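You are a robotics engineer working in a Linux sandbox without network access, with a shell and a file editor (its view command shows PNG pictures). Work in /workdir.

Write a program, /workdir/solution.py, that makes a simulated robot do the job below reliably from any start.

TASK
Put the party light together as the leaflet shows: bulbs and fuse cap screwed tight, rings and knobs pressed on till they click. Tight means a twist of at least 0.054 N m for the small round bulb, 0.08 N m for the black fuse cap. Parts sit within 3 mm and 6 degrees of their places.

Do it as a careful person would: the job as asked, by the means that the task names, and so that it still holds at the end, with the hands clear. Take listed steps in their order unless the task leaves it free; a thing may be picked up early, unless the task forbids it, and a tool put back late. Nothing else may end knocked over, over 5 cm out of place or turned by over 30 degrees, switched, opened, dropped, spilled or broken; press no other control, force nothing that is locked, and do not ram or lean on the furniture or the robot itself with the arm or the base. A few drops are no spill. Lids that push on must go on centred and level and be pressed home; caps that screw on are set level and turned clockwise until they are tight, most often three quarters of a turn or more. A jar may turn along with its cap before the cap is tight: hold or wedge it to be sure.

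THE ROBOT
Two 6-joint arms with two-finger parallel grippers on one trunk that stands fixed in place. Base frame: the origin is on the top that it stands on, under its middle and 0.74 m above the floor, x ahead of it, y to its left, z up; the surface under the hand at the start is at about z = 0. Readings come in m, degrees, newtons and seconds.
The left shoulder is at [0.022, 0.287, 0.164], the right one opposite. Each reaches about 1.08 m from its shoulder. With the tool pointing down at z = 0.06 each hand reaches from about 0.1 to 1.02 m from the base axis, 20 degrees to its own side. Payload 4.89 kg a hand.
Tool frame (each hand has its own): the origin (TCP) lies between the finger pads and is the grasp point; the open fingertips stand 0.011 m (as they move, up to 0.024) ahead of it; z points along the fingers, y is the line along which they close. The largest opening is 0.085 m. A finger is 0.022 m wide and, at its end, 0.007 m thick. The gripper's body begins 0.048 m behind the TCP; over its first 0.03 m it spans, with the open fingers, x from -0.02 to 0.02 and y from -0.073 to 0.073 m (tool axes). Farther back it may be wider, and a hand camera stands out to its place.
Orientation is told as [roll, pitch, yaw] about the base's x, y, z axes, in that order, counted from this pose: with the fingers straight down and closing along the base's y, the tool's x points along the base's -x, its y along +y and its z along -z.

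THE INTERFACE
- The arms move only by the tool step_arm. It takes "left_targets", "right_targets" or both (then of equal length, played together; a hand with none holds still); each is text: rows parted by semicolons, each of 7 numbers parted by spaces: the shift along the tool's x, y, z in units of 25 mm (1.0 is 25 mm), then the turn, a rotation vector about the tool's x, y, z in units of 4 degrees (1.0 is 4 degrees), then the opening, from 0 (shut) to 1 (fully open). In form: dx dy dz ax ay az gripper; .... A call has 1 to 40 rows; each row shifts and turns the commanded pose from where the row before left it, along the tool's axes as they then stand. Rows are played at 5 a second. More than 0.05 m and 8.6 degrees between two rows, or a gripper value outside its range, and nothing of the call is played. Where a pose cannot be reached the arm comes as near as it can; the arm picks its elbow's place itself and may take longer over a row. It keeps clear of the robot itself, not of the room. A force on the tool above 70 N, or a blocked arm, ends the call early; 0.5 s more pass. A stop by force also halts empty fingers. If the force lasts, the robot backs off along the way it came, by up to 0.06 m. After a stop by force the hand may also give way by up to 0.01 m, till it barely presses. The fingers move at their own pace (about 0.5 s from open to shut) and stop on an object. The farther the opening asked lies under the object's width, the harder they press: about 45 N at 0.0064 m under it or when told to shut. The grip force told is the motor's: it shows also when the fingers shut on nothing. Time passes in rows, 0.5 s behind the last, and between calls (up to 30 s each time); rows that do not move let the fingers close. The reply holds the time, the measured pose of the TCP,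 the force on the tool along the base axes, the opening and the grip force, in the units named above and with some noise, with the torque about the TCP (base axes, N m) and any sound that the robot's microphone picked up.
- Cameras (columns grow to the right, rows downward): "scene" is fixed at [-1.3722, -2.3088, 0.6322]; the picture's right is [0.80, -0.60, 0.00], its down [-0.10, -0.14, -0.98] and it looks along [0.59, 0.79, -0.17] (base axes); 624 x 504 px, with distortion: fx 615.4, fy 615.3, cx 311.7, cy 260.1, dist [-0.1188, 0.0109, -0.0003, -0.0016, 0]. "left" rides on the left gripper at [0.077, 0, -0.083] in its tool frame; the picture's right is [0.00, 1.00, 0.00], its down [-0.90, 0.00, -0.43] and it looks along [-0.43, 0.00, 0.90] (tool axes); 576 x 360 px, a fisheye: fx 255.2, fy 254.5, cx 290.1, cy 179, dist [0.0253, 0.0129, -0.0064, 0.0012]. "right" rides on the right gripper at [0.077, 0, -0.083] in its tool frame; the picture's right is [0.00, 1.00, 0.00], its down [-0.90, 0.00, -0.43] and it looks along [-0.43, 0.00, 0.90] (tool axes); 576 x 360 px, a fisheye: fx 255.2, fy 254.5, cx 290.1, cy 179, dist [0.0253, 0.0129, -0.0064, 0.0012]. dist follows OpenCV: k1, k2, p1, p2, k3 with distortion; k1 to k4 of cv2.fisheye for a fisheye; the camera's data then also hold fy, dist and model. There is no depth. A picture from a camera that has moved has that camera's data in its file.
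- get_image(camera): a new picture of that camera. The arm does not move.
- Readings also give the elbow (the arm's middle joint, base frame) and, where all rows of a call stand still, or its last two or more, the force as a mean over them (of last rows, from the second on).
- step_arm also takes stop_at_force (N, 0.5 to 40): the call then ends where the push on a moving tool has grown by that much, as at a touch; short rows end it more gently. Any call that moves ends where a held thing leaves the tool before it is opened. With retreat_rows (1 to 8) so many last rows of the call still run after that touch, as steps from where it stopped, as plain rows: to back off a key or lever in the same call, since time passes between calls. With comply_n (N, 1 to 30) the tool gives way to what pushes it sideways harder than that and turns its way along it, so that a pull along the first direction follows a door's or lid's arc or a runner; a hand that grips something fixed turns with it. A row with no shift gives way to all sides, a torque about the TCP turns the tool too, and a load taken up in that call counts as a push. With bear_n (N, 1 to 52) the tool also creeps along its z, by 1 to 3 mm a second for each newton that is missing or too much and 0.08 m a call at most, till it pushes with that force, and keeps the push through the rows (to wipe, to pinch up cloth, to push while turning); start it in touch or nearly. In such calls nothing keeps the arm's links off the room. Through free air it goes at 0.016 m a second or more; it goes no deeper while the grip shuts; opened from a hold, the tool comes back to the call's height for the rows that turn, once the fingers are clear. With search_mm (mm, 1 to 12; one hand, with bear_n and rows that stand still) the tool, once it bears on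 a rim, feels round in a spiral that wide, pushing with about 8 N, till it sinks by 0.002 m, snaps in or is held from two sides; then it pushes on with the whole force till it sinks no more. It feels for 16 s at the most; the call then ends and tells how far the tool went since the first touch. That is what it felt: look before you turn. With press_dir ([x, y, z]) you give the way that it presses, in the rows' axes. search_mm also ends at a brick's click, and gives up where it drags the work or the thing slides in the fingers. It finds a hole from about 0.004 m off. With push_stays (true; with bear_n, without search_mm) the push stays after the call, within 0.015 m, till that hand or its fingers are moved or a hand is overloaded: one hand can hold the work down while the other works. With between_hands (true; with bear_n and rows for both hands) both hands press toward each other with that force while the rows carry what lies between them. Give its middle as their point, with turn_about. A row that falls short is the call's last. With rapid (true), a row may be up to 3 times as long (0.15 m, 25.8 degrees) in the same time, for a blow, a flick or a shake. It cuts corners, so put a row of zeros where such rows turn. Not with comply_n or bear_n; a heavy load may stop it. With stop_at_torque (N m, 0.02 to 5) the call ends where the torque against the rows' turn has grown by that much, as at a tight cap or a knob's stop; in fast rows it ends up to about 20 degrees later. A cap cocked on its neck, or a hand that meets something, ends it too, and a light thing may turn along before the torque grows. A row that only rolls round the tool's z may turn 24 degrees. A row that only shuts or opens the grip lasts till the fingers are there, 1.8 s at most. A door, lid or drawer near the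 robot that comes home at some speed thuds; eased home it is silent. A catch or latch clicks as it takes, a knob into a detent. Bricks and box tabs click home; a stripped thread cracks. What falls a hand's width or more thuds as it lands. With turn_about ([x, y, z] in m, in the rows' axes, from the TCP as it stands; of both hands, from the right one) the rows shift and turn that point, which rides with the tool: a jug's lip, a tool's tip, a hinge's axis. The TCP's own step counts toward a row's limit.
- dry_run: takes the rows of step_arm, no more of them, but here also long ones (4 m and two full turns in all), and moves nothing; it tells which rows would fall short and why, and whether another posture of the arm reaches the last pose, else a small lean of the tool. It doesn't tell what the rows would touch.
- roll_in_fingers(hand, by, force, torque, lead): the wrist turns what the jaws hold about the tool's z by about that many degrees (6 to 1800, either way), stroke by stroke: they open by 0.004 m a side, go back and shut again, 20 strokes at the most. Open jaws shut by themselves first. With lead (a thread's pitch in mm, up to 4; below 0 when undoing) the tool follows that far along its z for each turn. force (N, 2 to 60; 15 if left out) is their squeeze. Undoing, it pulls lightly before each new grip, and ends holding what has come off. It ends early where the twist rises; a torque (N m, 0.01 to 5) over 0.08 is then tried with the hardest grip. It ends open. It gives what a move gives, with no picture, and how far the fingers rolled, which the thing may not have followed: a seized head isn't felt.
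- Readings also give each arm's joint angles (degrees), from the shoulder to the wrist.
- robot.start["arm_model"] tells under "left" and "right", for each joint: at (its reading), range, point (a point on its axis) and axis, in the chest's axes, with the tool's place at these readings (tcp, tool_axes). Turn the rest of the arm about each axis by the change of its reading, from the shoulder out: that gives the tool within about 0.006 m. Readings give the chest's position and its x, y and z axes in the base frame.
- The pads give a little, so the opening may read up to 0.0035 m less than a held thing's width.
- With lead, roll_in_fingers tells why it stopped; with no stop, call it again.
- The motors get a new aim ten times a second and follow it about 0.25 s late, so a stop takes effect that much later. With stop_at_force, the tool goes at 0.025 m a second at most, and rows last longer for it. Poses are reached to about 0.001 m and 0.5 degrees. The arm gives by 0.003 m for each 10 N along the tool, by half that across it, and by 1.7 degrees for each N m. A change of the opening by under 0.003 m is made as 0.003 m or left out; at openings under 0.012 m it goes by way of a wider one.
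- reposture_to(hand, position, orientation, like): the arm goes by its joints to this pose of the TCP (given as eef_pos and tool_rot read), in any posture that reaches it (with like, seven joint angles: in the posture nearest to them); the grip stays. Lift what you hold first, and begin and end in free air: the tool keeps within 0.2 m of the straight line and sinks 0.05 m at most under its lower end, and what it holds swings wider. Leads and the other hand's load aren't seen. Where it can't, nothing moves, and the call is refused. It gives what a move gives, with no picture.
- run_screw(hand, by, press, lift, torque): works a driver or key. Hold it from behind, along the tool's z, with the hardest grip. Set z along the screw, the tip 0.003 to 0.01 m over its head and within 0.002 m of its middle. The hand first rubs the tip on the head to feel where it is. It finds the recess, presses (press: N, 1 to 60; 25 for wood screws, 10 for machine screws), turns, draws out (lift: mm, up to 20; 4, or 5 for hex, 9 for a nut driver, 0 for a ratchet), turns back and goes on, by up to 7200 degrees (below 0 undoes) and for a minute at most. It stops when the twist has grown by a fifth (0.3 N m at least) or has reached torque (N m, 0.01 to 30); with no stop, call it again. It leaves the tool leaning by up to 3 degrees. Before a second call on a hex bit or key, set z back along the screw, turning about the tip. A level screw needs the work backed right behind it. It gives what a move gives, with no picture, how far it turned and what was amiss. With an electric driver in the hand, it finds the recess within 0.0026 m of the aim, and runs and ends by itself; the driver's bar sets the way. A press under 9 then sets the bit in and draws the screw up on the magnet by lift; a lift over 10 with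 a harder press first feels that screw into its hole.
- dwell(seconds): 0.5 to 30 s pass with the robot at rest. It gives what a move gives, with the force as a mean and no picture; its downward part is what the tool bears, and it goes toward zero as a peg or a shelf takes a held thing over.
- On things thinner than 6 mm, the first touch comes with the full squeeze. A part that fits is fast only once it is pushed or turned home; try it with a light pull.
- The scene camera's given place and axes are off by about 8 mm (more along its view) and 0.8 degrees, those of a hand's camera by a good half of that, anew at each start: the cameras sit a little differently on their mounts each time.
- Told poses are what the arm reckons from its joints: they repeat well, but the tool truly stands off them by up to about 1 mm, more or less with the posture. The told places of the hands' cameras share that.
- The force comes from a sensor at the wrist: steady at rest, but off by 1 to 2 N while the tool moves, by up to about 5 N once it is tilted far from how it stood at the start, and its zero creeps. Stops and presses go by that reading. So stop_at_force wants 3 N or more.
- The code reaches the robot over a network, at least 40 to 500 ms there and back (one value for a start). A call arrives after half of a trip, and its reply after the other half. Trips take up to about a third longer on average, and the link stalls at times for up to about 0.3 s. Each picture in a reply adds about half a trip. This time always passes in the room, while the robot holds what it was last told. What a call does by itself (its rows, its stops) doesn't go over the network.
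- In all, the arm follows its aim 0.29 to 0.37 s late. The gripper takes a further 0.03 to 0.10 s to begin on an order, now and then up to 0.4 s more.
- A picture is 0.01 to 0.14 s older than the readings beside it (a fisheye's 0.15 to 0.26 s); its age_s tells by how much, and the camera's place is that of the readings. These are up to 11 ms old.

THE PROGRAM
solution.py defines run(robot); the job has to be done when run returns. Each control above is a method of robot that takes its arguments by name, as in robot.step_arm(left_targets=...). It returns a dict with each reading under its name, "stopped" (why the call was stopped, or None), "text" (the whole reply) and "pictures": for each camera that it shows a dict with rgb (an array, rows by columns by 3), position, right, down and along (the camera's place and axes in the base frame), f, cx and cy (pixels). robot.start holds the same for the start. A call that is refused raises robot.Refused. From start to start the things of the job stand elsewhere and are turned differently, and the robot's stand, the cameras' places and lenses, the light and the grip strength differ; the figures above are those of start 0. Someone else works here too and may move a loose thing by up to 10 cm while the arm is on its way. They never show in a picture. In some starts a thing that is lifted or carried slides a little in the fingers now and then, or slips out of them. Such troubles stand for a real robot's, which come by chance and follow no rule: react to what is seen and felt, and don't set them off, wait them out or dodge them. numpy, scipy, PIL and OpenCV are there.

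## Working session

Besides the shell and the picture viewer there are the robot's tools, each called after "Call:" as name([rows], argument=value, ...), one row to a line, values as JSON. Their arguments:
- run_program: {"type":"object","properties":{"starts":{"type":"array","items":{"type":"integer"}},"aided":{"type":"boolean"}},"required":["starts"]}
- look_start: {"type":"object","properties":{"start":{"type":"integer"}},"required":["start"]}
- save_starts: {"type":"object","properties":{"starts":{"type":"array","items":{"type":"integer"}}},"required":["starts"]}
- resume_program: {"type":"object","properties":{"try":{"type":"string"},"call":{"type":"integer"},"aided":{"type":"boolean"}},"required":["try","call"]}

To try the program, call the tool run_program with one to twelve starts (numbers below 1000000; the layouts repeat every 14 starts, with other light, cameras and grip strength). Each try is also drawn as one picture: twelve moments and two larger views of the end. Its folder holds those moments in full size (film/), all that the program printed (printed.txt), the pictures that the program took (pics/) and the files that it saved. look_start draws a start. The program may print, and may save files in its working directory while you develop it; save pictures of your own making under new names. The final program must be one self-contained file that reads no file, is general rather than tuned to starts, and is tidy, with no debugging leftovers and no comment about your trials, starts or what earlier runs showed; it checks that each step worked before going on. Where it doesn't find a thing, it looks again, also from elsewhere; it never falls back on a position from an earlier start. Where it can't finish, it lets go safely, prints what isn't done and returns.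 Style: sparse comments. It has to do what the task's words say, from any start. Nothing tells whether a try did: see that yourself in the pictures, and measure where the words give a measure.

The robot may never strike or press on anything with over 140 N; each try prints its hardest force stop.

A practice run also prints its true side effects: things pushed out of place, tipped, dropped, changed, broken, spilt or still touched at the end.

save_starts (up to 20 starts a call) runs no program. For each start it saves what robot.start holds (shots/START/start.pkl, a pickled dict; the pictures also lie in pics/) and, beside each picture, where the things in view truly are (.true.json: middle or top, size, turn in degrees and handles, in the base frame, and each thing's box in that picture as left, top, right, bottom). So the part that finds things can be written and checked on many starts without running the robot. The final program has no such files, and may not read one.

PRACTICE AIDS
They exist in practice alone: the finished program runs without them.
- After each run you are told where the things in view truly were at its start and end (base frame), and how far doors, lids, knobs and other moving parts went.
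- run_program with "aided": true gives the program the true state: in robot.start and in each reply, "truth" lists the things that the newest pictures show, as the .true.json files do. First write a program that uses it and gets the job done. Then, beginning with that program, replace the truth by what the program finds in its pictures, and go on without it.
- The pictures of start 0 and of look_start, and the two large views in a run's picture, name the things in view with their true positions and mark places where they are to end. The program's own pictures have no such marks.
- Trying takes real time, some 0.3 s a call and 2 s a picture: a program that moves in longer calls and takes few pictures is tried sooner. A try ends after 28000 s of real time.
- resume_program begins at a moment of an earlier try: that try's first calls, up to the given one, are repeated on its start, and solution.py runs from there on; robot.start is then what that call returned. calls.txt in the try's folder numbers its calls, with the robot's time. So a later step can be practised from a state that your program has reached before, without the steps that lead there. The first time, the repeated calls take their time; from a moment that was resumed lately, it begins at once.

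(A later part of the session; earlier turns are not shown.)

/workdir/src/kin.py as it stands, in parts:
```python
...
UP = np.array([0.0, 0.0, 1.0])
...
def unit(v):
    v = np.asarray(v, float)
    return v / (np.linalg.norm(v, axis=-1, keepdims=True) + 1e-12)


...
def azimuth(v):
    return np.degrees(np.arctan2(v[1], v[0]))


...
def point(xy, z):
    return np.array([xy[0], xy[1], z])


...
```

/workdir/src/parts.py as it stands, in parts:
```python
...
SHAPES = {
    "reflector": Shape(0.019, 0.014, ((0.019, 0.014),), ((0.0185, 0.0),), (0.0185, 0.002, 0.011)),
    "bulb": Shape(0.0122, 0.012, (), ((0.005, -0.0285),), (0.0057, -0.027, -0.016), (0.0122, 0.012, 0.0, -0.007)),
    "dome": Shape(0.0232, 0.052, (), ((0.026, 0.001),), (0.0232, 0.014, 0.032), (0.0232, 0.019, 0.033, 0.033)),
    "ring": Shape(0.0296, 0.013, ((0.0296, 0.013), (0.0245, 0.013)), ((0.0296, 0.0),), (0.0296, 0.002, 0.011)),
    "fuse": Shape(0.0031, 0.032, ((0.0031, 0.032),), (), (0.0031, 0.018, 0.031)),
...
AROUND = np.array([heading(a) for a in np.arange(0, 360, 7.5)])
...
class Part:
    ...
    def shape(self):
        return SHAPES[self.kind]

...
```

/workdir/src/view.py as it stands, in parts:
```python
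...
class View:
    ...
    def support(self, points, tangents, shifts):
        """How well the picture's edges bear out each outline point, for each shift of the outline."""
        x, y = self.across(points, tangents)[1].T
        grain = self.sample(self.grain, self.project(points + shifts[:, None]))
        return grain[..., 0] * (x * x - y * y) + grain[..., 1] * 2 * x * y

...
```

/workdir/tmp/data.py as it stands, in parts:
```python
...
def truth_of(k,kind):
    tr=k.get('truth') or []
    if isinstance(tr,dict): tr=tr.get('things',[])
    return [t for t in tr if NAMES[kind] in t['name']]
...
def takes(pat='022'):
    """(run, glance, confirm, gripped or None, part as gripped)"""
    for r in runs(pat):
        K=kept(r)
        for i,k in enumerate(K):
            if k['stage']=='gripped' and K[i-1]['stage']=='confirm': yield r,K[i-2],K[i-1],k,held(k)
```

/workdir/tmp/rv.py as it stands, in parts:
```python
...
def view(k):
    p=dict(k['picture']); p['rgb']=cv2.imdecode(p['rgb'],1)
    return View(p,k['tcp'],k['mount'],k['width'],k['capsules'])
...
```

```bash
cd /workdir && cat src/dbg.py src/aid.py src/lab.py src/x1.py; ls tmp; cat tmp/rv.py tmp/data.py tmp/t5.py tmp/off.py tmp/summ.py; ls runs; nproc; free -g
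```

```text
import pickle, time, sys
np.set_printoptions(suppress=True, linewidth=200)
NOTES = open('notes.txt', 'w'); LOG = open('log.txt', 'w'); KEPT = []; T0 = time.time()
def note(*a):
    print(*a, file=NOTES, flush=True)
def _log(self, name, kw, r):
    self.count += 1
    LOG.write(f'## {self.count} {name} { {k:(v if not isinstance(v,str) else v[-60:]) for k,v in kw.items()} }\n' + r['text'] + '\n'); LOG.flush()
    extra = ' | '.join(l for l in r['text'].split('\n') if not l.startswith(('left_', 'right_', 'chest', 'time', 'left joints', 'right joints', 'fingers rolled', 'strokes')))
    if extra and name != 'get_image': note(f'   [{self.count} {name[:4]}] {extra[:260]}')
def _keep(self, view, picture, arm):
    KEPT.append(dict(n=len(KEPT), call=self.count, hand=arm.hand, tcp=view.tcp, width=view.width, mount=arm.mount, capsules=view.capsules, pose=arm.pose,
                     held=arm.held and (arm.held.kind, arm.held.p, arm.held.R, arm.held.colour), picture={k: (cv2.imencode('.png', v)[1] if k == 'rgb' else v) for k, v in picture.items()},
                     case=WORLD[0].case if WORLD else None, truth=self.reading.get('truth'), stage=sys._getframe(2).f_code.co_name, step=STEP[:],
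                     parts=[(p.kind, p.p, p.R, p.colour, p.score) for p in WORLD[0].parts]))
    with open('views.pkl', 'ab') as f: pickle.dump(KEPT[-1], f)
    KEPT[-1] = None
    note(f'   pic {len(KEPT) - 1} {sys._getframe(2).f_code.co_name}') if len(KEPT) > 22 else None
Rig.log, Rig.keep, Rig.count = _log, _keep, 0
WORLD = []; STEP = []
_wi = World.__init__
def _winit(self, arms): _wi(self, arms); WORLD.append(self)
World.__init__ = _winit
def finish(job, left):
    print('left', len(left), 'sim', job.rig.reading['time'], 'real', round(time.time() - T0))
_run = run
def run(robot):
    import traceback
    try: _run(robot)
    except Exception:
        note(traceback.format_exc()); print('CRASH', traceback.format_exc().splitlines()[-1])
_fp = Job.fit_part
def _fit_part(self, *a):
    STEP[:] = a
    return _fp(self, *a)
Job.fit_part = _fit_part

NAMES = dict(reflector='reflector', bulb='bulb', dome='lamp dome', ring='dome ring', fuse='cartridge fuse', cap='fuse cap', knob='knob')
def true_of(job, part):
    tr = job.rig.reading.get('truth') or []
    if isinstance(tr, dict): tr = tr.get('things', [])
    mid = part.p + part.R[:, 2] * (-0.0085 if part.kind == 'bulb' else part.shape.top / 2)
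    c = [t for t in tr if NAMES[part.kind] in t['name'] and 'centre' in t]
    if not c: return None, None
    t = min(c, key=lambda t: np.linalg.norm(t['centre'] - mid))
    return np.array(t['centre']) - mid, t
_cf = Job.confirm
def confirm(self, arm, part, around):
    seen = _cf(self, arm, part, around)
    d, t = true_of(self, seen or part)
    if d is not None:
        note(f"   TRUE table {np.round(d * 1000, 1)} tilt {t['tilt']}")
        if part.kind == 'reflector' and 0.0018 < np.linalg.norm(d[:2]) < 0.012 and seen is not None: seen.p = seen.p + d * [1, 1, 0]
    return seen
Job.confirm = confirm
def check_hold(self, arm, view):
    part = arm.held.carried(arm.pose)
    d, t = true_of(self, part)
    if d is not None:
        note(f"   TRUE hand {np.round(d @ arm.pose[1] * 1000, 1)} tilt {t['tilt']} believed {np.degrees(np.arccos(np.clip(part.R[2, 2], -1, 1))):.0f}")
        if 0.0022 < np.linalg.norm(d) < 0.03:
            arm.held = replace(part, p=part.p + d).seen_from(arm.pose)
Job.check_hold = check_hold
def gripped(self, arm):
    arm.look()
    d, t = true_of(self, arm.held.carried(arm.pose))
    if d is not None: note(f"   TRUE grip {np.round(d @ arm.pose[1] * 1000, 1)} tilt {t['tilt']}")
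Job.gripped = gripped
def released(self, arm):
    arm.look()
    kind, spot, _ = STEP
    d, t = true_of(self, Part(kind, on_case(self.world.case, *spot, FITS[kind].rest), np.eye(3)))
    if d is not None: note(f"   TRUE set {np.round(d * 1000, 1)} tilt {t['tilt']}")
Job.released = released

import glob, types
def kept(run):
    out = []
    with open(glob.glob(f'/workdir/runs/{run}*/views.pkl')[0], 'rb') as f:
        while True:
            try: out.append(pickle.load(f))
            except EOFError: return out
def old_view(k):
    p = dict(k['picture']); p['rgb'] = cv2.imdecode(p['rgb'], 1)
    return View(p, k['tcp'], k['mount'], k['width'], k['capsules'])
def restore(robot, run, pic, mapped=True):
    K = kept(run); k = K[pic]
    model = pickle.load(open(f'/workdir/shots/{int(run.split("start")[1]) % 14}/start.pkl', 'rb'))['arm_model']
    class Proxy:
        start = {**robot.start, 'arm_model': model}
        def __getattr__(self, n): return getattr(robot, n)
    job = Job(Proxy())
    mounts = {q['hand']: q['mount'] for q in K[:pic + 1] + K[22:40]}
    job.world.case = K[22]['case']
    if mapped:
        V = [old_view({**q, 'mount': mounts[q['hand']]}) for q in K[:22]]
        job.world.map_table(V)
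    job.world.case = k['case']
    job.world.parts = [Part(*p) for p in k['parts']]
    n = STEPS.index(tuple(k['step'])) if k['step'] else 0
    for kind, spot, _ in STEPS[:n]: job.world.stacks[spot].append((SHAPES[kind].radius, FITS[kind].rest + SHAPES[kind].top))
    for arm in job.arms:
        arm.mount = mounts[arm.hand]; arm.opening = arm.width; arm.parked = arm.hand != k['hand']
    arm = next(a for a in job.arms if a.hand == k['hand'])
    if k['held']:
        arm.held = Part(*k['held']); arm.opening = arm.held.shape.width - SQUEEZE
    STEP[:] = k['step']
    return job, arm, n
def run(robot):
    job, arm, n = restore(robot, '022_start114', 140, mapped=False)
    kind, spot, _ = STEP; fit = FITS[kind]; W = job.world
    def pose_at(z, o=(0, 0)):
        return setting_pose(arm.held, on_case(W.case, *spot, z) + [*o, 0], -45)
    def where():
        return (arm.held.carried(arm.pose).p - on_case(W.case, *spot, fit.rest)) * 1000
    def tilt():
        arm.look(); return true_of(job, arm.held.carried(arm.pose))[1]['tilt'], np.round(true_of(job, Part('dome', on_case(W.case, *spot, 0.006), np.eye(3)))[0][:2] * 1000, 1)
    print(tilt())
    for mode in ('comply', 'plain'):
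      for o in ((0, 0), (-2, 1.5), (2.5, 2.5), (0, -3.5)):
        o = np.array(o) * MM
        arm.go(pose_at(fit.entry + 0.003, o)); t = job.rig.reading['time']
        r = arm.go(pose_at(fit.rest - 0.001, o), 0.001, stop_at_force=3, **(dict(comply_n=1.5) if mode == 'comply' else {}))
        out = [mode, o * 1000, np.round(where(), 1), round(angle_between(arm.pose[1], pose_at(0)[1]), 1)]
        for _ in range(3):
            if where()[2] < 3: break
            r = arm.play([arm.aim], bear_n=3, search_mm=4, press_dir=list(-arm.aim[1][2]))
            out += ['->', np.round(where(), 1), (r['stopped'] or '')[30:50]]
        w = where()
        print(*out, 'tilt', *tilt(), round(job.rig.reading['time'] - t), arm.reads('wrist_force'))
        arm.go(lifted(arm.aim, fit.entry + 0.003 - fit.rest - w[2] * MM), 0.005)
a.txt
b.txt
ba.py
ba2.py
callno.py
cam.py
case9cam.npy
case9read.npy
corr9.npy
crop.py
data.py
det.py
det0.pkl
det1.pkl
det10.pkl
det11.pkl
det2.pkl
det3.pkl
det4.pkl
det5.pkl
det6.pkl
det7.pkl
det8.pkl
det9.pkl
dev.py
last.py
lib0.py
m1.png
m2.png
mont.py
mos.py
mounts.pkl
off.py
rv.py
side.py
summ.py
t.py
t1.py
t2.py
t3.py
t4.py
t5.py
vw.py
why.py
from dev import *
import warnings; warnings.simplefilter('ignore')
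G=load('kin.py','view.py','case.py','parts.py','find.py','space.py','arm.py','world.py','plan.py','job.py'); globals().update(G)
G['note']=lambda *a:None
def kept(run):
    out=[]
    with open(glob.glob(f'/workdir/runs/{run}*/views.pkl')[0],'rb') as f:
        while True:
            try: out.append(pickle.load(f))
            except EOFError: return out
def view(k):
    p=dict(k['picture']); p['rgb']=cv2.imdecode(p['rgb'],1)
    return View(p,k['tcp'],k['mount'],k['width'],k['capsules'])
def held(k): return k['held'] and Part(*k['held']).carried(k['pose'])
def crop(v,p,parts=(),half=70,sc=2,label=''):
    u=v.project(p); x0,y0=int(u[0]-half),int(u[1]-half)
    im=cv2.getRectSubPix(np.clip(v.soft,0,255).astype(np.uint8)[...,::-1].copy(),(2*half,2*half),(x0+half-0.5,y0+half-0.5)); im=cv2.resize(im,None,fx=sc,fy=sc,interpolation=cv2.INTER_CUBIC)
    for q,col in zip(parts,((0,255,0),(0,0,255),(255,0,255))):
        pts,_,sh=q.outline(v.p)[:3]
        for w in v.project(pts[sh]): cv2.circle(im,(int(round((w[0]-x0+.5)*sc-.5)),int(round((w[1]-y0+.5)*sc-.5))),0,col,-1)
    cv2.putText(im,label,(2,12),0,0.4,(0,255,255)); return im
def sheet(out,cols,f='m1.png'):
    out=out+[out[0]*0]*(-len(out)%cols)
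    cv2.imwrite(f,np.vstack([np.hstack(out[i:i+cols]) for i in range(0,len(out),cols)]))
from rv import *
NAMES = dict(reflector='reflector', bulb='bulb', dome='lamp dome', ring='dome ring', fuse='cartridge fuse', cap='fuse cap', knob='knob')
def truth_of(k,kind):
    tr=k.get('truth') or []
    if isinstance(tr,dict): tr=tr.get('things',[])
    return [t for t in tr if NAMES[kind] in t['name']]
def runs(pat='022'): return [d.split('/')[-1] for d in sorted(glob.glob(f'/workdir/runs/{pat}*'))]
def takes(pat='022'):
    """(run, glance, confirm, gripped or None, part as gripped)"""
    for r in runs(pat):
        K=kept(r)
        for i,k in enumerate(K):
            if k['stage']=='gripped' and K[i-1]['stage']=='confirm': yield r,K[i-2],K[i-1],k,held(k)
from data import *
import matplotlib; matplotlib.use('Agg'); import matplotlib.pyplot as plt
acc={}
rs=np.arange(0.002,0.032,0.0004); 
for r,a,b,g,p in takes():
    if p.kind in('bulb','fuse') or p.R[2,2]<0.99: continue
    t=truth_of(b,p.kind)
    if t and min(np.linalg.norm(np.array(x['centre'][:2])-p.p[:2]) for x in t)>0.0015 and p.kind not in('knob','cap'): continue
    zs=np.linspace(-0.002,p.shape.top+0.002,40); p=replace(p,p=point(p.p,0))
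    for k in (a,b):
        v=view(k); side=AROUND@unit((v.p-p.p)*[1,1,0]); along=np.cross(UP,AROUND)
        S=np.array([v.support(p.p+q*AROUND,along,np.outer(zs,UP)) for q in rs])
        acc.setdefault(p.kind,[]).append([S[...,side>0.3].mean(-1),S[...,side<-0.3].mean(-1),S.mean(-1)])
fig,ax=plt.subplots(len(acc),3,figsize=(11,2*len(acc)))
for row,(kind,A) in zip(ax,acc.items()):
    for x,M,n in zip(row,np.mean(A,0),('near','far','all')):
        x.imshow(M.T,origin='lower',extent=[rs[0]*1e3,rs[-1]*1e3,-2,SHAPES[kind].top*1e3+2],aspect='auto',vmin=0,vmax=.8); x.set_title(f'{kind} {n} {len(A)}',fontsize=8,pad=1); x.tick_params(labelsize=7)
        if n=='all':
            pk=(M==ndimage.maximum_filter(M,(5,9)))&(M>0.25); zs=np.linspace(-0.002,SHAPES[kind].top+0.002,40)
            print(kind,[(round(rs[i]*1e3,1),round(zs[j]*1e3,1),round(M[i,j],2)) for i,j in zip(*np.nonzero(pk))])
plt.tight_layout(pad=.3); plt.savefig('m1.png',dpi=85)
from dev import *
import time,warnings,types
warnings.simplefilter('ignore')
G=load('kin.py','view.py','case.py','parts.py','find.py','space.py','arm.py','world.py','plan.py','job.py'); globals().update(G)
G['note']=lambda *a:None
M=pickle.load(open('mounts.pkl','rb'))
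def make(s):
    st=pickle.load(open('/workdir/shots/0/start.pkl','rb'))
    job=Job(types.SimpleNamespace(start=st))
    V=views(G,f'008_start{s}')
    for h in V:
        for v in V[h]: v.remount(M[s,h][0]); v.mask()
    job.world.case=M[s,'left'][1]; job.world.map_table(V['left']+V['right'])
    for a,side in zip(job.arms,(1,-1)): a.aim=(np.array([0.26,0.17*side,0.3]),tool_axes(0))
    return job
def first(job,options,opening,without):
    P=job.planner; rated=P.rate(options,opening,job.world.solids(without))
    for n,(o,balls) in enumerate(rated[:40]):
        idle=o.arm.other; o.arm.opening=opening
        for k,ch in enumerate(PARKING):
            other=idle.capsules(idle.chain.pose(ch))
            if capsule_gap(balls,other)>0.012 and P.route(o.arm,o.poses[0],other):
                g=min(min(P.gaps(o.arm,p,opening,job.world.solids(without))[:2]) for p in o.poses)
                return o,n,k,g,len(rated)
    return None,0,0,0,len(rated)
if __name__=='__main__':
  for s in map(int,sys.argv[1:]):
    job=make(s); t0=time.time(); out=[]
    for p in job.world.parts:
        if p.score<0.3: continue
        o,n,k,g,m=first(job,job.grasp_options(p,LAMPS['green']),FITS[p.kind].width+SPARE,p)
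        if o is None or n>3 or g<0.008 or o.cost>40: out.append(f"{p.kind[:4]}({p.p[0]:.2f},{p.p[1]:.2f}):"+(f"NONE/{m}" if o is None else f"{o.arm.hand[0]}{o.tag}c{o.cost:.0f}n{n}k{k}g{g*1000:.0f}"))
    print(s,'doubts',len(job.world.doubts),'%.0fs'%(time.time()-t0),' '.join(out),flush=True)
import sys,re,glob
import numpy as np
def steps(f):
    cur=None
    for l in open(f):
        l=l.rstrip()
        if l.startswith('=='):
            if cur: yield cur
            cur=[l]
        elif cur is not None: cur.append(l)
    if cur: yield cur
def short(l):
    l=re.sub(r'np.float64|array|TRUE |believed ','',l); l=re.sub(r'\s+',' ',l).replace('[ ','[').replace(' ]',']').replace('tilt ','t')
    return l.strip()
def odd(st):
    t='\n'.join(st)
    if t.count('take ')!=1 or 'LOST' in t or 'Trace' in t or t.count(' down ')>1: return True
    for m in re.finditer(r'TRUE (hand|set|grip) \[(.*?)\] tilt (\d+)',t):
        if np.abs(np.array(m[2].split(),float)).max()>2.4 or (m[1]!='grip' and int(m[3])>3): return True
    return False
if __name__=='__main__':
  for f in sorted(glob.glob(f'/workdir/runs/{sys.argv[1]}*/notes.txt')):
    print('#',f.split('/')[-2])
    for st in steps(f):
        if odd(st) and (len(sys.argv)<3 or re.search(sys.argv[2],st[0])):
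            L=[short(l) for l in st if not re.match(r'\s+(pic|case|dry|glance \[\(|TRUE table|confirm|\[\d+ )',l)]
            print(' '.join(L)[:int(sys.argv[3]) if len(sys.argv)>3 else 700])
002_start1
003_start9
004_start9
005_start9
006_start9
007_start9
008_start0
008_start1
008_start10
008_start11
008_start2
008_start3
008_start4
008_start5
008_start6
008_start7
008_start8
008_start9
009_start9
010_start9
011_start9
012_start9
013_start9
014_start9
015_start9
016_start9
017_start9
018_start9
019_start8
019_start9
020_start9
021_start112
021_start113
021_start114
021_start115
021_start117
021_start119
021_start124
021_start125
022_start112
022_start113
022_start114
022_start115
022_start117
022_start119
022_start124
022_start125
023_start112
024_start112
025_start114
2
               total        used        free      shared  buff/cache   available
Mem:               3           0           3           0           0           3
Swap:              0           0           0
```

```bash
cd /workdir/tmp && cat > t5.py <<'EOF'
from data import *
acc={}
rs=np.arange(0.002,0.032,0.0004); 
for r,a,b,g,p in takes():
    if p.kind in('bulb','fuse') or p.R[2,2]<0.99: continue
    t=truth_of(b,p.kind)
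    if t and min(np.linalg.norm(np.array(x['centre'][:2])-p.p[:2]) for x in t)>0.0015 and p.kind not in('knob','cap'): continue
    zs=np.linspace(-0.002,p.shape.top+0.002,40); p=replace(p,p=point(p.p,0))
    for k in (a,b):
        v=view(k); side=AROUND@unit((v.p-p.p)*[1,1,0]); along=np.cross(UP,AROUND)
        S=np.array([v.support(p.p+q*AROUND,along,np.outer(zs,UP)) for q in rs])
        acc.setdefault(p.kind,[]).append([S[...,side>0.3].mean(-1),S[...,side<-0.3].mean(-1),S.mean(-1)])
rows=[]
for kind,A in acc.items():
    row=[]
    for M,n in zip(np.mean(A,0),('near','far','all')):
        im=cv2.applyColorMap(np.clip(M.T[::-1]/0.8*255,0,255).astype(np.uint8),cv2.COLORMAP_VIRIDIS); im=cv2.resize(im,(300,120),interpolation=cv2.INTER_NEAREST)
        cv2.putText(im,f'{kind} {n} {len(A)}',(2,12),0,0.4,(255,255,255)); row.append(im)
        zs=np.linspace(-0.002,SHAPES[kind].top+0.002,40)
        if n=='all':
            pk=(M==ndimage.maximum_filter(M,(5,9)))&(M>0.25)
            print(kind,[(round(float(rs[i]*1e3),1),round(float(zs[j]*1e3),1),round(float(M[i,j]),2)) for i,j in zip(*np.nonzero(pk))])
    rows.append(np.hstack(row))
cv2.imwrite('m1.png',np.vstack(rows))
EOF
time python3 t5.py
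```

```text
reflector [(10.4, 2.2, 0.67), (16.8, 3.5, 0.38), (18.4, -1.1, 0.42), (18.8, 14.2, 0.7), (21.6, -2.0, 0.33), (24.0, 4.9, 0.37)]
dome [(22.8, 36.8, 0.73), (26.0, 2.3, 0.44), (28.8, 25.3, 0.34)]
ring [(14.4, -0.7, 0.32), (18.4, 7.6, 0.44), (18.8, 11.1, 0.43), (21.6, 1.9, 0.46), (24.0, 12.4, 0.74), (24.8, -2.0, 0.39), (26.4, 1.5, 0.5), (27.6, 6.3, 0.4), (28.8, -2.0, 0.48), (28.8, 13.3, 0.7), (30.0, 1.9, 0.43), (31.6, -2.0, 0.35), (31.6, 15.0, 0.32)]
cap [(12.0, 0.1, 0.45), (12.0, 22.2, 0.69), (17.2, 13.2, 0.35), (18.4, 6.3, 0.35)]
knob [(12.4, 17.3, 0.67), (13.2, 2.4, 0.31), (16.8, 10.1, 0.39), (18.0, 7.4, 0.38)]
real	0m13.184s
user	0m11.062s
sys	0m0.917s
```

View /workdir/tmp/m1.png

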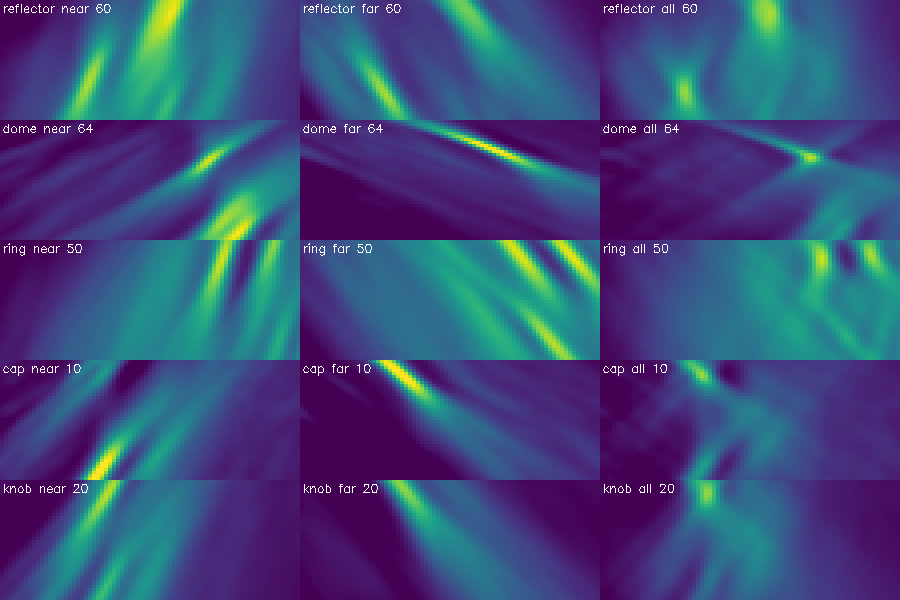

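```bash
cd /workdir && ls runs/022_start124 runs/022_start124/film | head -40; python3 tmp/summ.py 022_start124 . 500 | tail -5; head -c 2500 runs/022_start124/notes.txt
```

```text
runs/022_start124:
calls.txt
film
film.png
log.txt
notes.txt
pics
printed.txt
solution.py
views.pkl

runs/022_start124/film:
00_0s.png
01_41s.png
02_98s.png
03_146s.png
04_212s.png
05_298s.png
06_462s.png
07_754s.png
08_1091s.png
09_1285s.png
10_1513s.png
11_1683s.png
# 022_start124
== bulb red t=287.6 call 138 take bulb [0.091 -0.29 0.012] left (0, -15) grip 0.0248 24.0 grip [0.1 0.3 0.2] t77 lay down at [0.148 -0.267 0.031] take bulb [0.149 -0.27 0.012] left (15, 40) grip 0.0248 24.0 grip [0.5 0. 0.7] t77 seat (45,) hand [0. -0.7 0.5] t2 0 hand [0.1 -1.6 0.9] t2 0 down 4.2 [0.4 0.5 2.] hand [0.5 -0.9 0.6] t2 0 down 4.0 [0. 0.5 1.4] hand [0.2 -1.2 0.2] t2 0 down 2.8 [0. 0.7 1.4] set [-0.2 0.2 0.] t0 rolled 1079.0 the twist at the wrist rose to the torque asked for z 47.7
== bulb green t=552.1 call 218 take bulb [0.462 -0.007 0.012] right (0, 0) grip 0.0244 23.7 grip [1. -0.4 0.2] t77 lay down at [0.45 -0.15 0.031] take bulb [0.449 -0.149 0.012] right (-15, 40) grip 0.0248 26.4 grip [0.5 -0.7 0.7] t77 seat (-15,) hand [0.6 -0.6 -0.] t0 0 hand [0.6 -0.1 -0.2] t0 0 down 4.1 [0. -0.9 -0.9] hand [0.5 -0.4 -0.4] t0 0 down 4.2 [-0.3 -0.8 -0.9] hand [0.9 -0.6 0.] t0 0 down 4.1 [0.4 -0.6 -1.] hand [0.7 -0.2 -0.6] t1 0 down 3.7 [0.3 -0.7 -1.] lay down at [0.149 0.079 0.02
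== bulb blue t=775.5 call 303 take bulb [0.532 -0.334 0.012] right (0, 40) grip 0.0244 23.7 grip [0.2 -1.6 0.4] t77 seat (-45,) hand [0.2 -0.8 0.3] t6 0 hand [0.6 -1.2 0.2] t6 0 down 3.7 [0.6 -1.7 1.2] hand [0.5 -1.6 0.2] t6 0 down 4.2 [0.2 -2.1 1.2] hand [0.1 -1.7 -0.2] t6 0 down 2.7 [0.4 -1.9 0.5] set [-2.1 0.4 0.] t0 rolled 1050.0 None z 47.4 rolled 18.0 the twist at the wrist rose to the torque asked for z 47.4
== dome blue t=1016.3 call 398 take blue dome [0.43 0.467 0.] left (30, 0) grip 0.046 23.7 grip [0.1 -0.3 0.] t0 seat (-45,) LOST 0.0404 at [0.4147 0.4113 0.162] search dome at [0.4147 0.4113] take blue dome [0.488 0.309 0.] left (75, -15) grip 0.0468 29.7 grip [-8.6 -0.5 3.3] t93 seat (-45,) hand [-8.4 0.4 2.9] t93 0 hand [-0.4 0.4 0.8] t93 0 down 39.9 [0.3 -0.1 1.6] felt 39.8 [-0.7 -1.8 7.7] hand [-0.4 -0.1 0.1] t93 0 hand [-0.6 -0.4 0.5] t93 0 down 39.7 [0.1 0.8 1.2] felt 39.7 [0.1 -1.9 7.9] 
   [1 step] head pan, tilt: [4.7, 61.3]
   [2 step] head pan, tilt: [4.7, 61.3]
   [5 step] head pan, tilt: [4.7, 61.3]
   [8 step] head pan, tilt: [4.7, 61.3]
   [11 step] head pan, tilt: [4.7, 61.3]
   [14 step] head pan, tilt: [4.7, 61.3]
   [17 step] head pan, tilt: [4.7, 61.3]
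   [20 step] head pan, tilt: [4.7, 61.3]
   [23 step] head pan, tilt: [4.7, 61.3]
   [26 step] head pan, tilt: [4.7, 61.3]
   [29 step] head pan, tilt: [4.7, 61.3]
   [32 step] head pan, tilt: [4.7, 61.3]
calibration left [   -5.1     2.3     4.6     3.     -2.9    -5.9   294.9    47.3    58.  -1594.7   879. ]
calibration right [    4.     -1.8     2.9     5.6    -6.2    -3.5   296.3    47.9    58.  -1595.    858.7]
yellow dome(0.47,0.21)0.95 knob(0.43,-0.05)0.95 red dome(0.27,0.45)0.92 cap(0.32,-0.43)0.90 blue dome(0.43,0.47)0.87 green dome(0.17,0.52)0.81 knob(0.15,-0.20)0.80 bulb(0.09,-0.29)0.79 reflector(0.08,0.30)0.74 ring(0.50,-0.23)0.71 ring(0.45,-0.51)0.70 bulb(0.46,-0.01)0.70 reflector(0.15,0.09)0.69 ring(0.36,-0.25)0.68 ring(0.41,-0.33)0.59 reflector(0.34,0.36)0.58 reflector(0.19,0.40)0.57 bulb(0.53,-0.33)0.51 bulb(0.12,0.02)0.44 ring(0.48,0.64)0.31 reflector(0.38,-0.11)0.29 fuse(0.22,-0.39)0.50 doubts 17
   [35 step] head pan, tilt: [4.7, 61.3]
   [36 step] head pan, tilt: [4.7, 61.3]
   pic 22 calibrate_closely
   [38 step] head pan, tilt: [4.7, 61.3]
   pic 23 calibrate_closely
   [40 step] head pan, tilt: [4.7, 61.3]
   pic 24 calibrate_closely
   [42 step] head pan, tilt: [4.7, 61.3]
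   pic 25 calibrate_closely
   [44 step] head pan, tilt: [4.7, 61.3]
   pic 26 calibrate_closely
calibration left 16 [   -4.      1.1     4.9     0.5    -6.2    -8.    295.1    47.5    58.4 -1593.6   901.7]
   [46 step] head pan, tilt: [4.7, 61.3]
   [47 step] head pan, tilt: [4.7, 61.3]
   pic 27 calibrate_closely
   [49 step] head pan, tilt: [4.7, 61.3]
   pic 28 calibrate_closely
   [51 step] head pan, tilt: [4.7, 61.3]
   pic 29 calibrate_closely
   [53 step] head pan, tilt: [4.7, 61.3]
   pic 30 calibrate_closely
   [55 step] head pan, tilt: [4.7, 61.3]
   pic 31 calibrate_closely
calibration right 16 [    4.5    -2.5     3.2     4.7    -7.6    -4.6   296.2    47.8    58.  -1594.7   889.6]
== reflector red t=113.0 call 56
   [57 step] head pan, tilt: [4.7, 61.3]
   dry right [ 77.42   0.71   0.03  -0.    90.   -42.58] [-124.97    0.3     0.3     0.06   90.      0.03] right hand would fall short: row 10, 11, 12, 13, 14 (row 10: the arm would meet the other arm; short by 0.01 m and 
```

View /workdir/runs/022_start124/film.png

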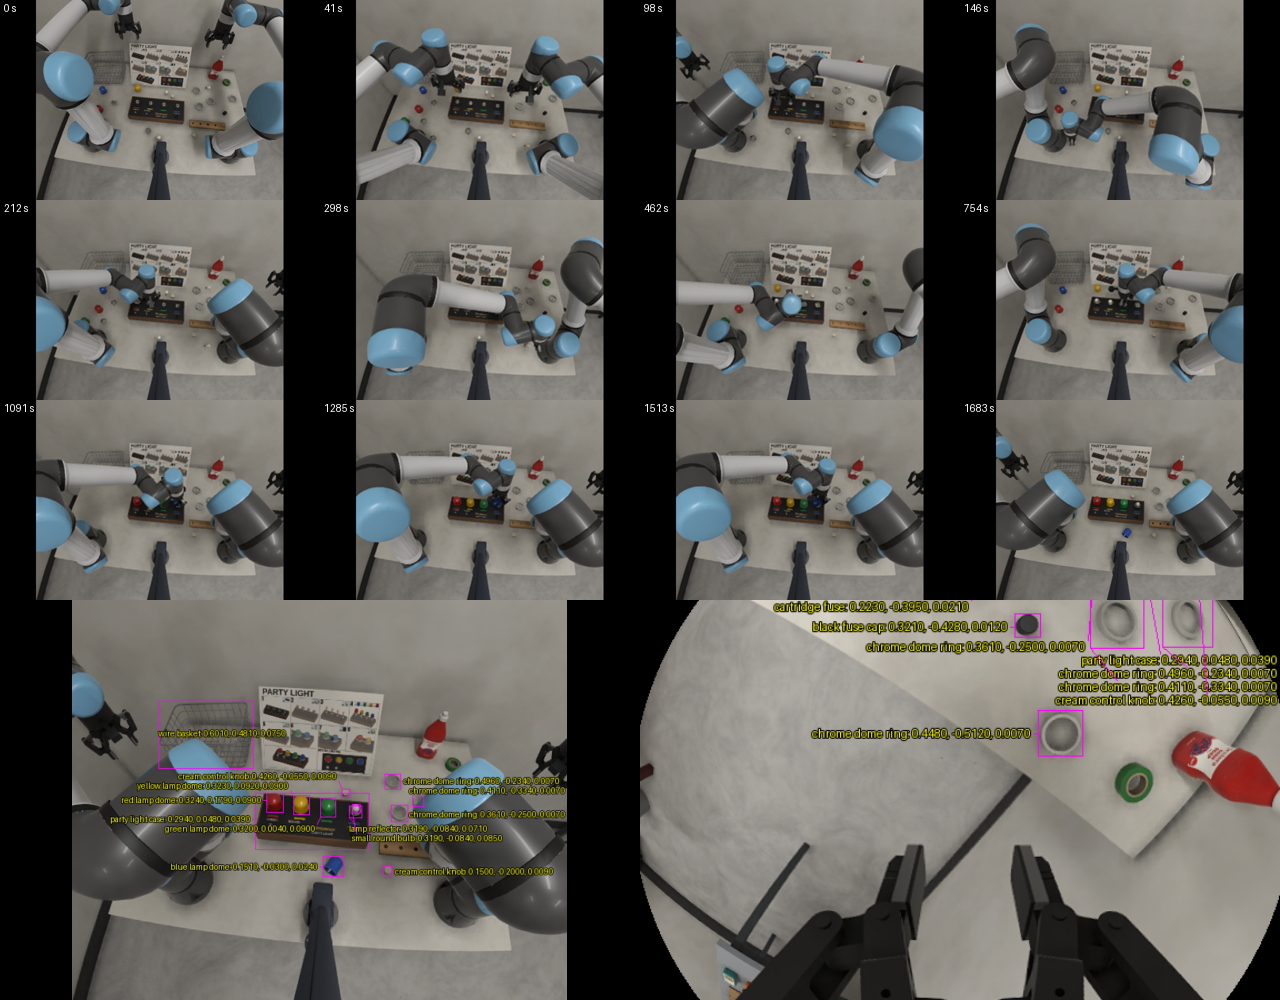

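```bash
cd /workdir/tmp && grep -h -A0 -E "touch z|press [0-9]" ../runs/022_start11[345]/notes.txt | tr -s ' ' | tr '\n' ';' | cut -c1-1500; echo; grep -h -E "rolled [0-9]" ../runs/022_start11[3457]/notes.txt | sed 's/the twist at the wrist rose to the torque asked for/T/' | tr -s ' ' | tr '\n' ';' | cut -c1-900; echo; cat > t.py <<'EOF'
from data import *
n=0
for r,a,b,g,p in takes('022_start113'):
    if p.kind=='bulb':
        t=min(truth_of(g,'bulb'),key=lambda t:np.linalg.norm(t['centre']-p.p)); print(t, azimuth(p.R[:,2]))
EOF
python3 t.py; grep -h -B2 -A14 "roll_in" ../runs/022_start113/log.txt | head -40 | cut -c1-250; ls ../runs/022_start113/pics | head -3; cat ../runs/022_start113/printed.txt
```

```text
 touch z 34.5;--; press 30 True z 33.2;--; touch z 34.4;--; press 30 True z 33.2;--; touch z 34.4;--; press 30 True z 33.2;--; touch z 34.4;--; press 30 True z 33.1;--; touch z 44.7; press 30 False z 44.3;--; press 42 True z 43.0;--; touch z 44.6; press 30 False z 43.8;--; press 42 True z 43.1;--; touch z 34.4;--; press 30 True z 32.8;--; touch z 34.4;--; press 30 True z 33.1;--; touch z 34.4;--; press 30 True z 32.8;--; touch z 35.1;--; press 30 True z 33.6;--; touch z 45.5;--; press 30 True z 43.8;--; touch z 45.1;--; press 30 True z 43.9;--; touch z 34.5;--; press 30 True z 33.4;--; touch z 34.5;--; press 30 True z 33.5;--; touch z 34.7;--; press 30 True z 33.7;--; touch z 34.8;--; press 30 True z 33.6;--; touch z 44.8; press 30 False z 44.3;--; press 42 True z 43.1;--; touch z 44.8;--; press 30 True z 43.1;

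 rolled 1079.0 T z 47.1; rolled 1034.0 T z 46.9; rolled 1073.0 T z 45.8; rolled 1040.0 None z 48.3; rolled 28.0 T z 48.6; rolled 1060.0 None z 44.9; rolled 1.0 T z 44.8; rolled 1050.0 None z 47.8; rolled 18.0 T z 47.9; rolled 1060.0 None z 48.5; rolled 8.0 T z 48.3; rolled 1050.0 None z 47.6; rolled 26.0 T z 47.6; rolled 1050.0 None z 49.7; rolled 18.0 T z 49.6; rolled 1040.0 None z 44.4; rolled 28.0 T z 44.3; rolled 1060.0 None z 48.1; rolled 8.0 T z 48.8; rolled 1050.0 None z 47.4; rolled 18.0 T z 47.4; rolled 1060.0 None z 47.4; rolled 8.0 T z 47.4; rolled 1050.0 None z 48.1; rolled 8.0 T z 48.3; rolled 1060.0 None z 44.3; rolled 9.0 T z 44.2; rolled 1060.0 None z 49.1; rolled 9.0 T z 48.7; rolled 1060.0 None z 48.9; rolled 9.0 T z 49.0; rolled 1060.0 None z 47.7; rolled 10.0 T z 47.7; rolled 1050.0 None z 48.4; rolled 92.0 T z 48.2; rolled 1050.0 None z 43.5; rolled 19.0 T z 43.6;

{'name': 'small round bulb', 'centre': [0.405, -0.138, 0.01], 'size': [0.025, 0.024, 0.041], 'yaw': 171.0, 'tilt': 77, 'foot_top_z': [-0.006, 0.026]} 80.22036196177312
{'name': 'small round bulb', 'centre': [0.591, -0.155, 0.01], 'size': [0.025, 0.024, 0.041], 'yaw': 82.0, 'tilt': 77, 'foot_top_z': [-0.006, 0.026]} -14.344629434146936
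{'name': 'small round bulb', 'centre': [0.444, -0.217, 0.01], 'size': [0.025, 0.024, 0.041], 'yaw': 108.0, 'tilt': 77, 'foot_top_z': [-0.006, 0.026]} 17.763483225725015
{'name': 'small round bulb', 'centre': [0.413, -0.01, 0.01], 'size': [0.025, 0.024, 0.041], 'yaw': -160.0, 'tilt': 77, 'foot_top_z': [-0.006, 0.026]} -158.53006285511734
{'name': 'small round bulb', 'centre': [0.413, -0.01, 0.01], 'size': [0.025, 0.024, 0.041], 'yaw': -159.0, 'tilt': 77, 'foot_top_z': [-0.006, 0.026]} 110.36135510574941
chest position: [0.0002, -0.0, 0.164]
chest axes: [[1.0, 0.0, 0.0], [0.0, 1.0, 0.0], [0.0, 0.0, 1.0]]
## 171 roll_in_fingers {'hand': 'right', 'by': 1440, 'force': 15, 'torque': 0.1, 'lead': 2.5}
time: 446.6
left_eef_pos: [0.195, 0.7198, 0.2995]
left_tool_rot: [0.2, 0.2, 89.9]
left_wrist_force: [0.8, 1.0, -0.4]
left_mean force: [1.0, 1.12, -0.36]
left_torque: [-0.15, 0.12, 0.02]
left_gripper_width: 0.0489
left_grip_force: 0.0
left_joint angles: [-89.6, -26.6, 0.0, 116.9, 90.1, 90.2, 0.3]
left_elbow: [0.066, 0.2288, 0.5439]
right_eef_pos: [0.0966, 0.1631, 0.1051]
right_tool_rot: [-0.3, -0.7, 19.1]
right_wrist_force: [0.3, 0.1, -0.6]
right_mean force: [0.16, 0.11, -0.39]
--
chest position: [0.0002, -0.0, 0.164]
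chest axes: [[1.0, 0.0, 0.0], [0.0, 1.0, 0.0], [0.0, 0.0, 1.0]]
## 213 roll_in_fingers {'hand': 'right', 'by': 1440, 'force': 15, 'torque': 0.1, 'lead': 2.5}
time: 595.1
left_eef_pos: [0.195, 0.7198, 0.2995]
left_tool_rot: [0.2, 0.2, 89.9]
left_wrist_force: [1.0, 1.4, 0.0]
left_mean force: [0.88, 1.23, -0.1]
left_torque: [-0.2, 0.12, 0.03]
left_gripper_width: 0.0489
left_grip_force: 0.0
left_joint angles: [-89.6, -26.6, 0.0, 116.9, 90.1, 90.2, 0.3]
left_elbow: [0.066, 0.2288, 0.5439]
right_eef_pos: [0.1849, 0.164, 0.1049]
right_tool_rot: [0.3, 0.0, -23.8]
right_wrist_force: [0.5, -0.6, -0.2]
right_mean force: [0.19, -0.54, 0.0]
--
chest position: [0.0002, -0.0, 0.164]
chest axes: [[1.0, 0.0, 0.0], [0.0, 1.0, 0.0], [0.0, 0.0, 1.0]]
## 250 roll_in_fingers {'hand': 'left', 'by': 1440, 'force': 15, 'torque': 0.1, 'lead': 2.5}
time: 753.2
000_left.json
000_left.png
000_right.json
left 0 sim 1589.7 real 1871
```

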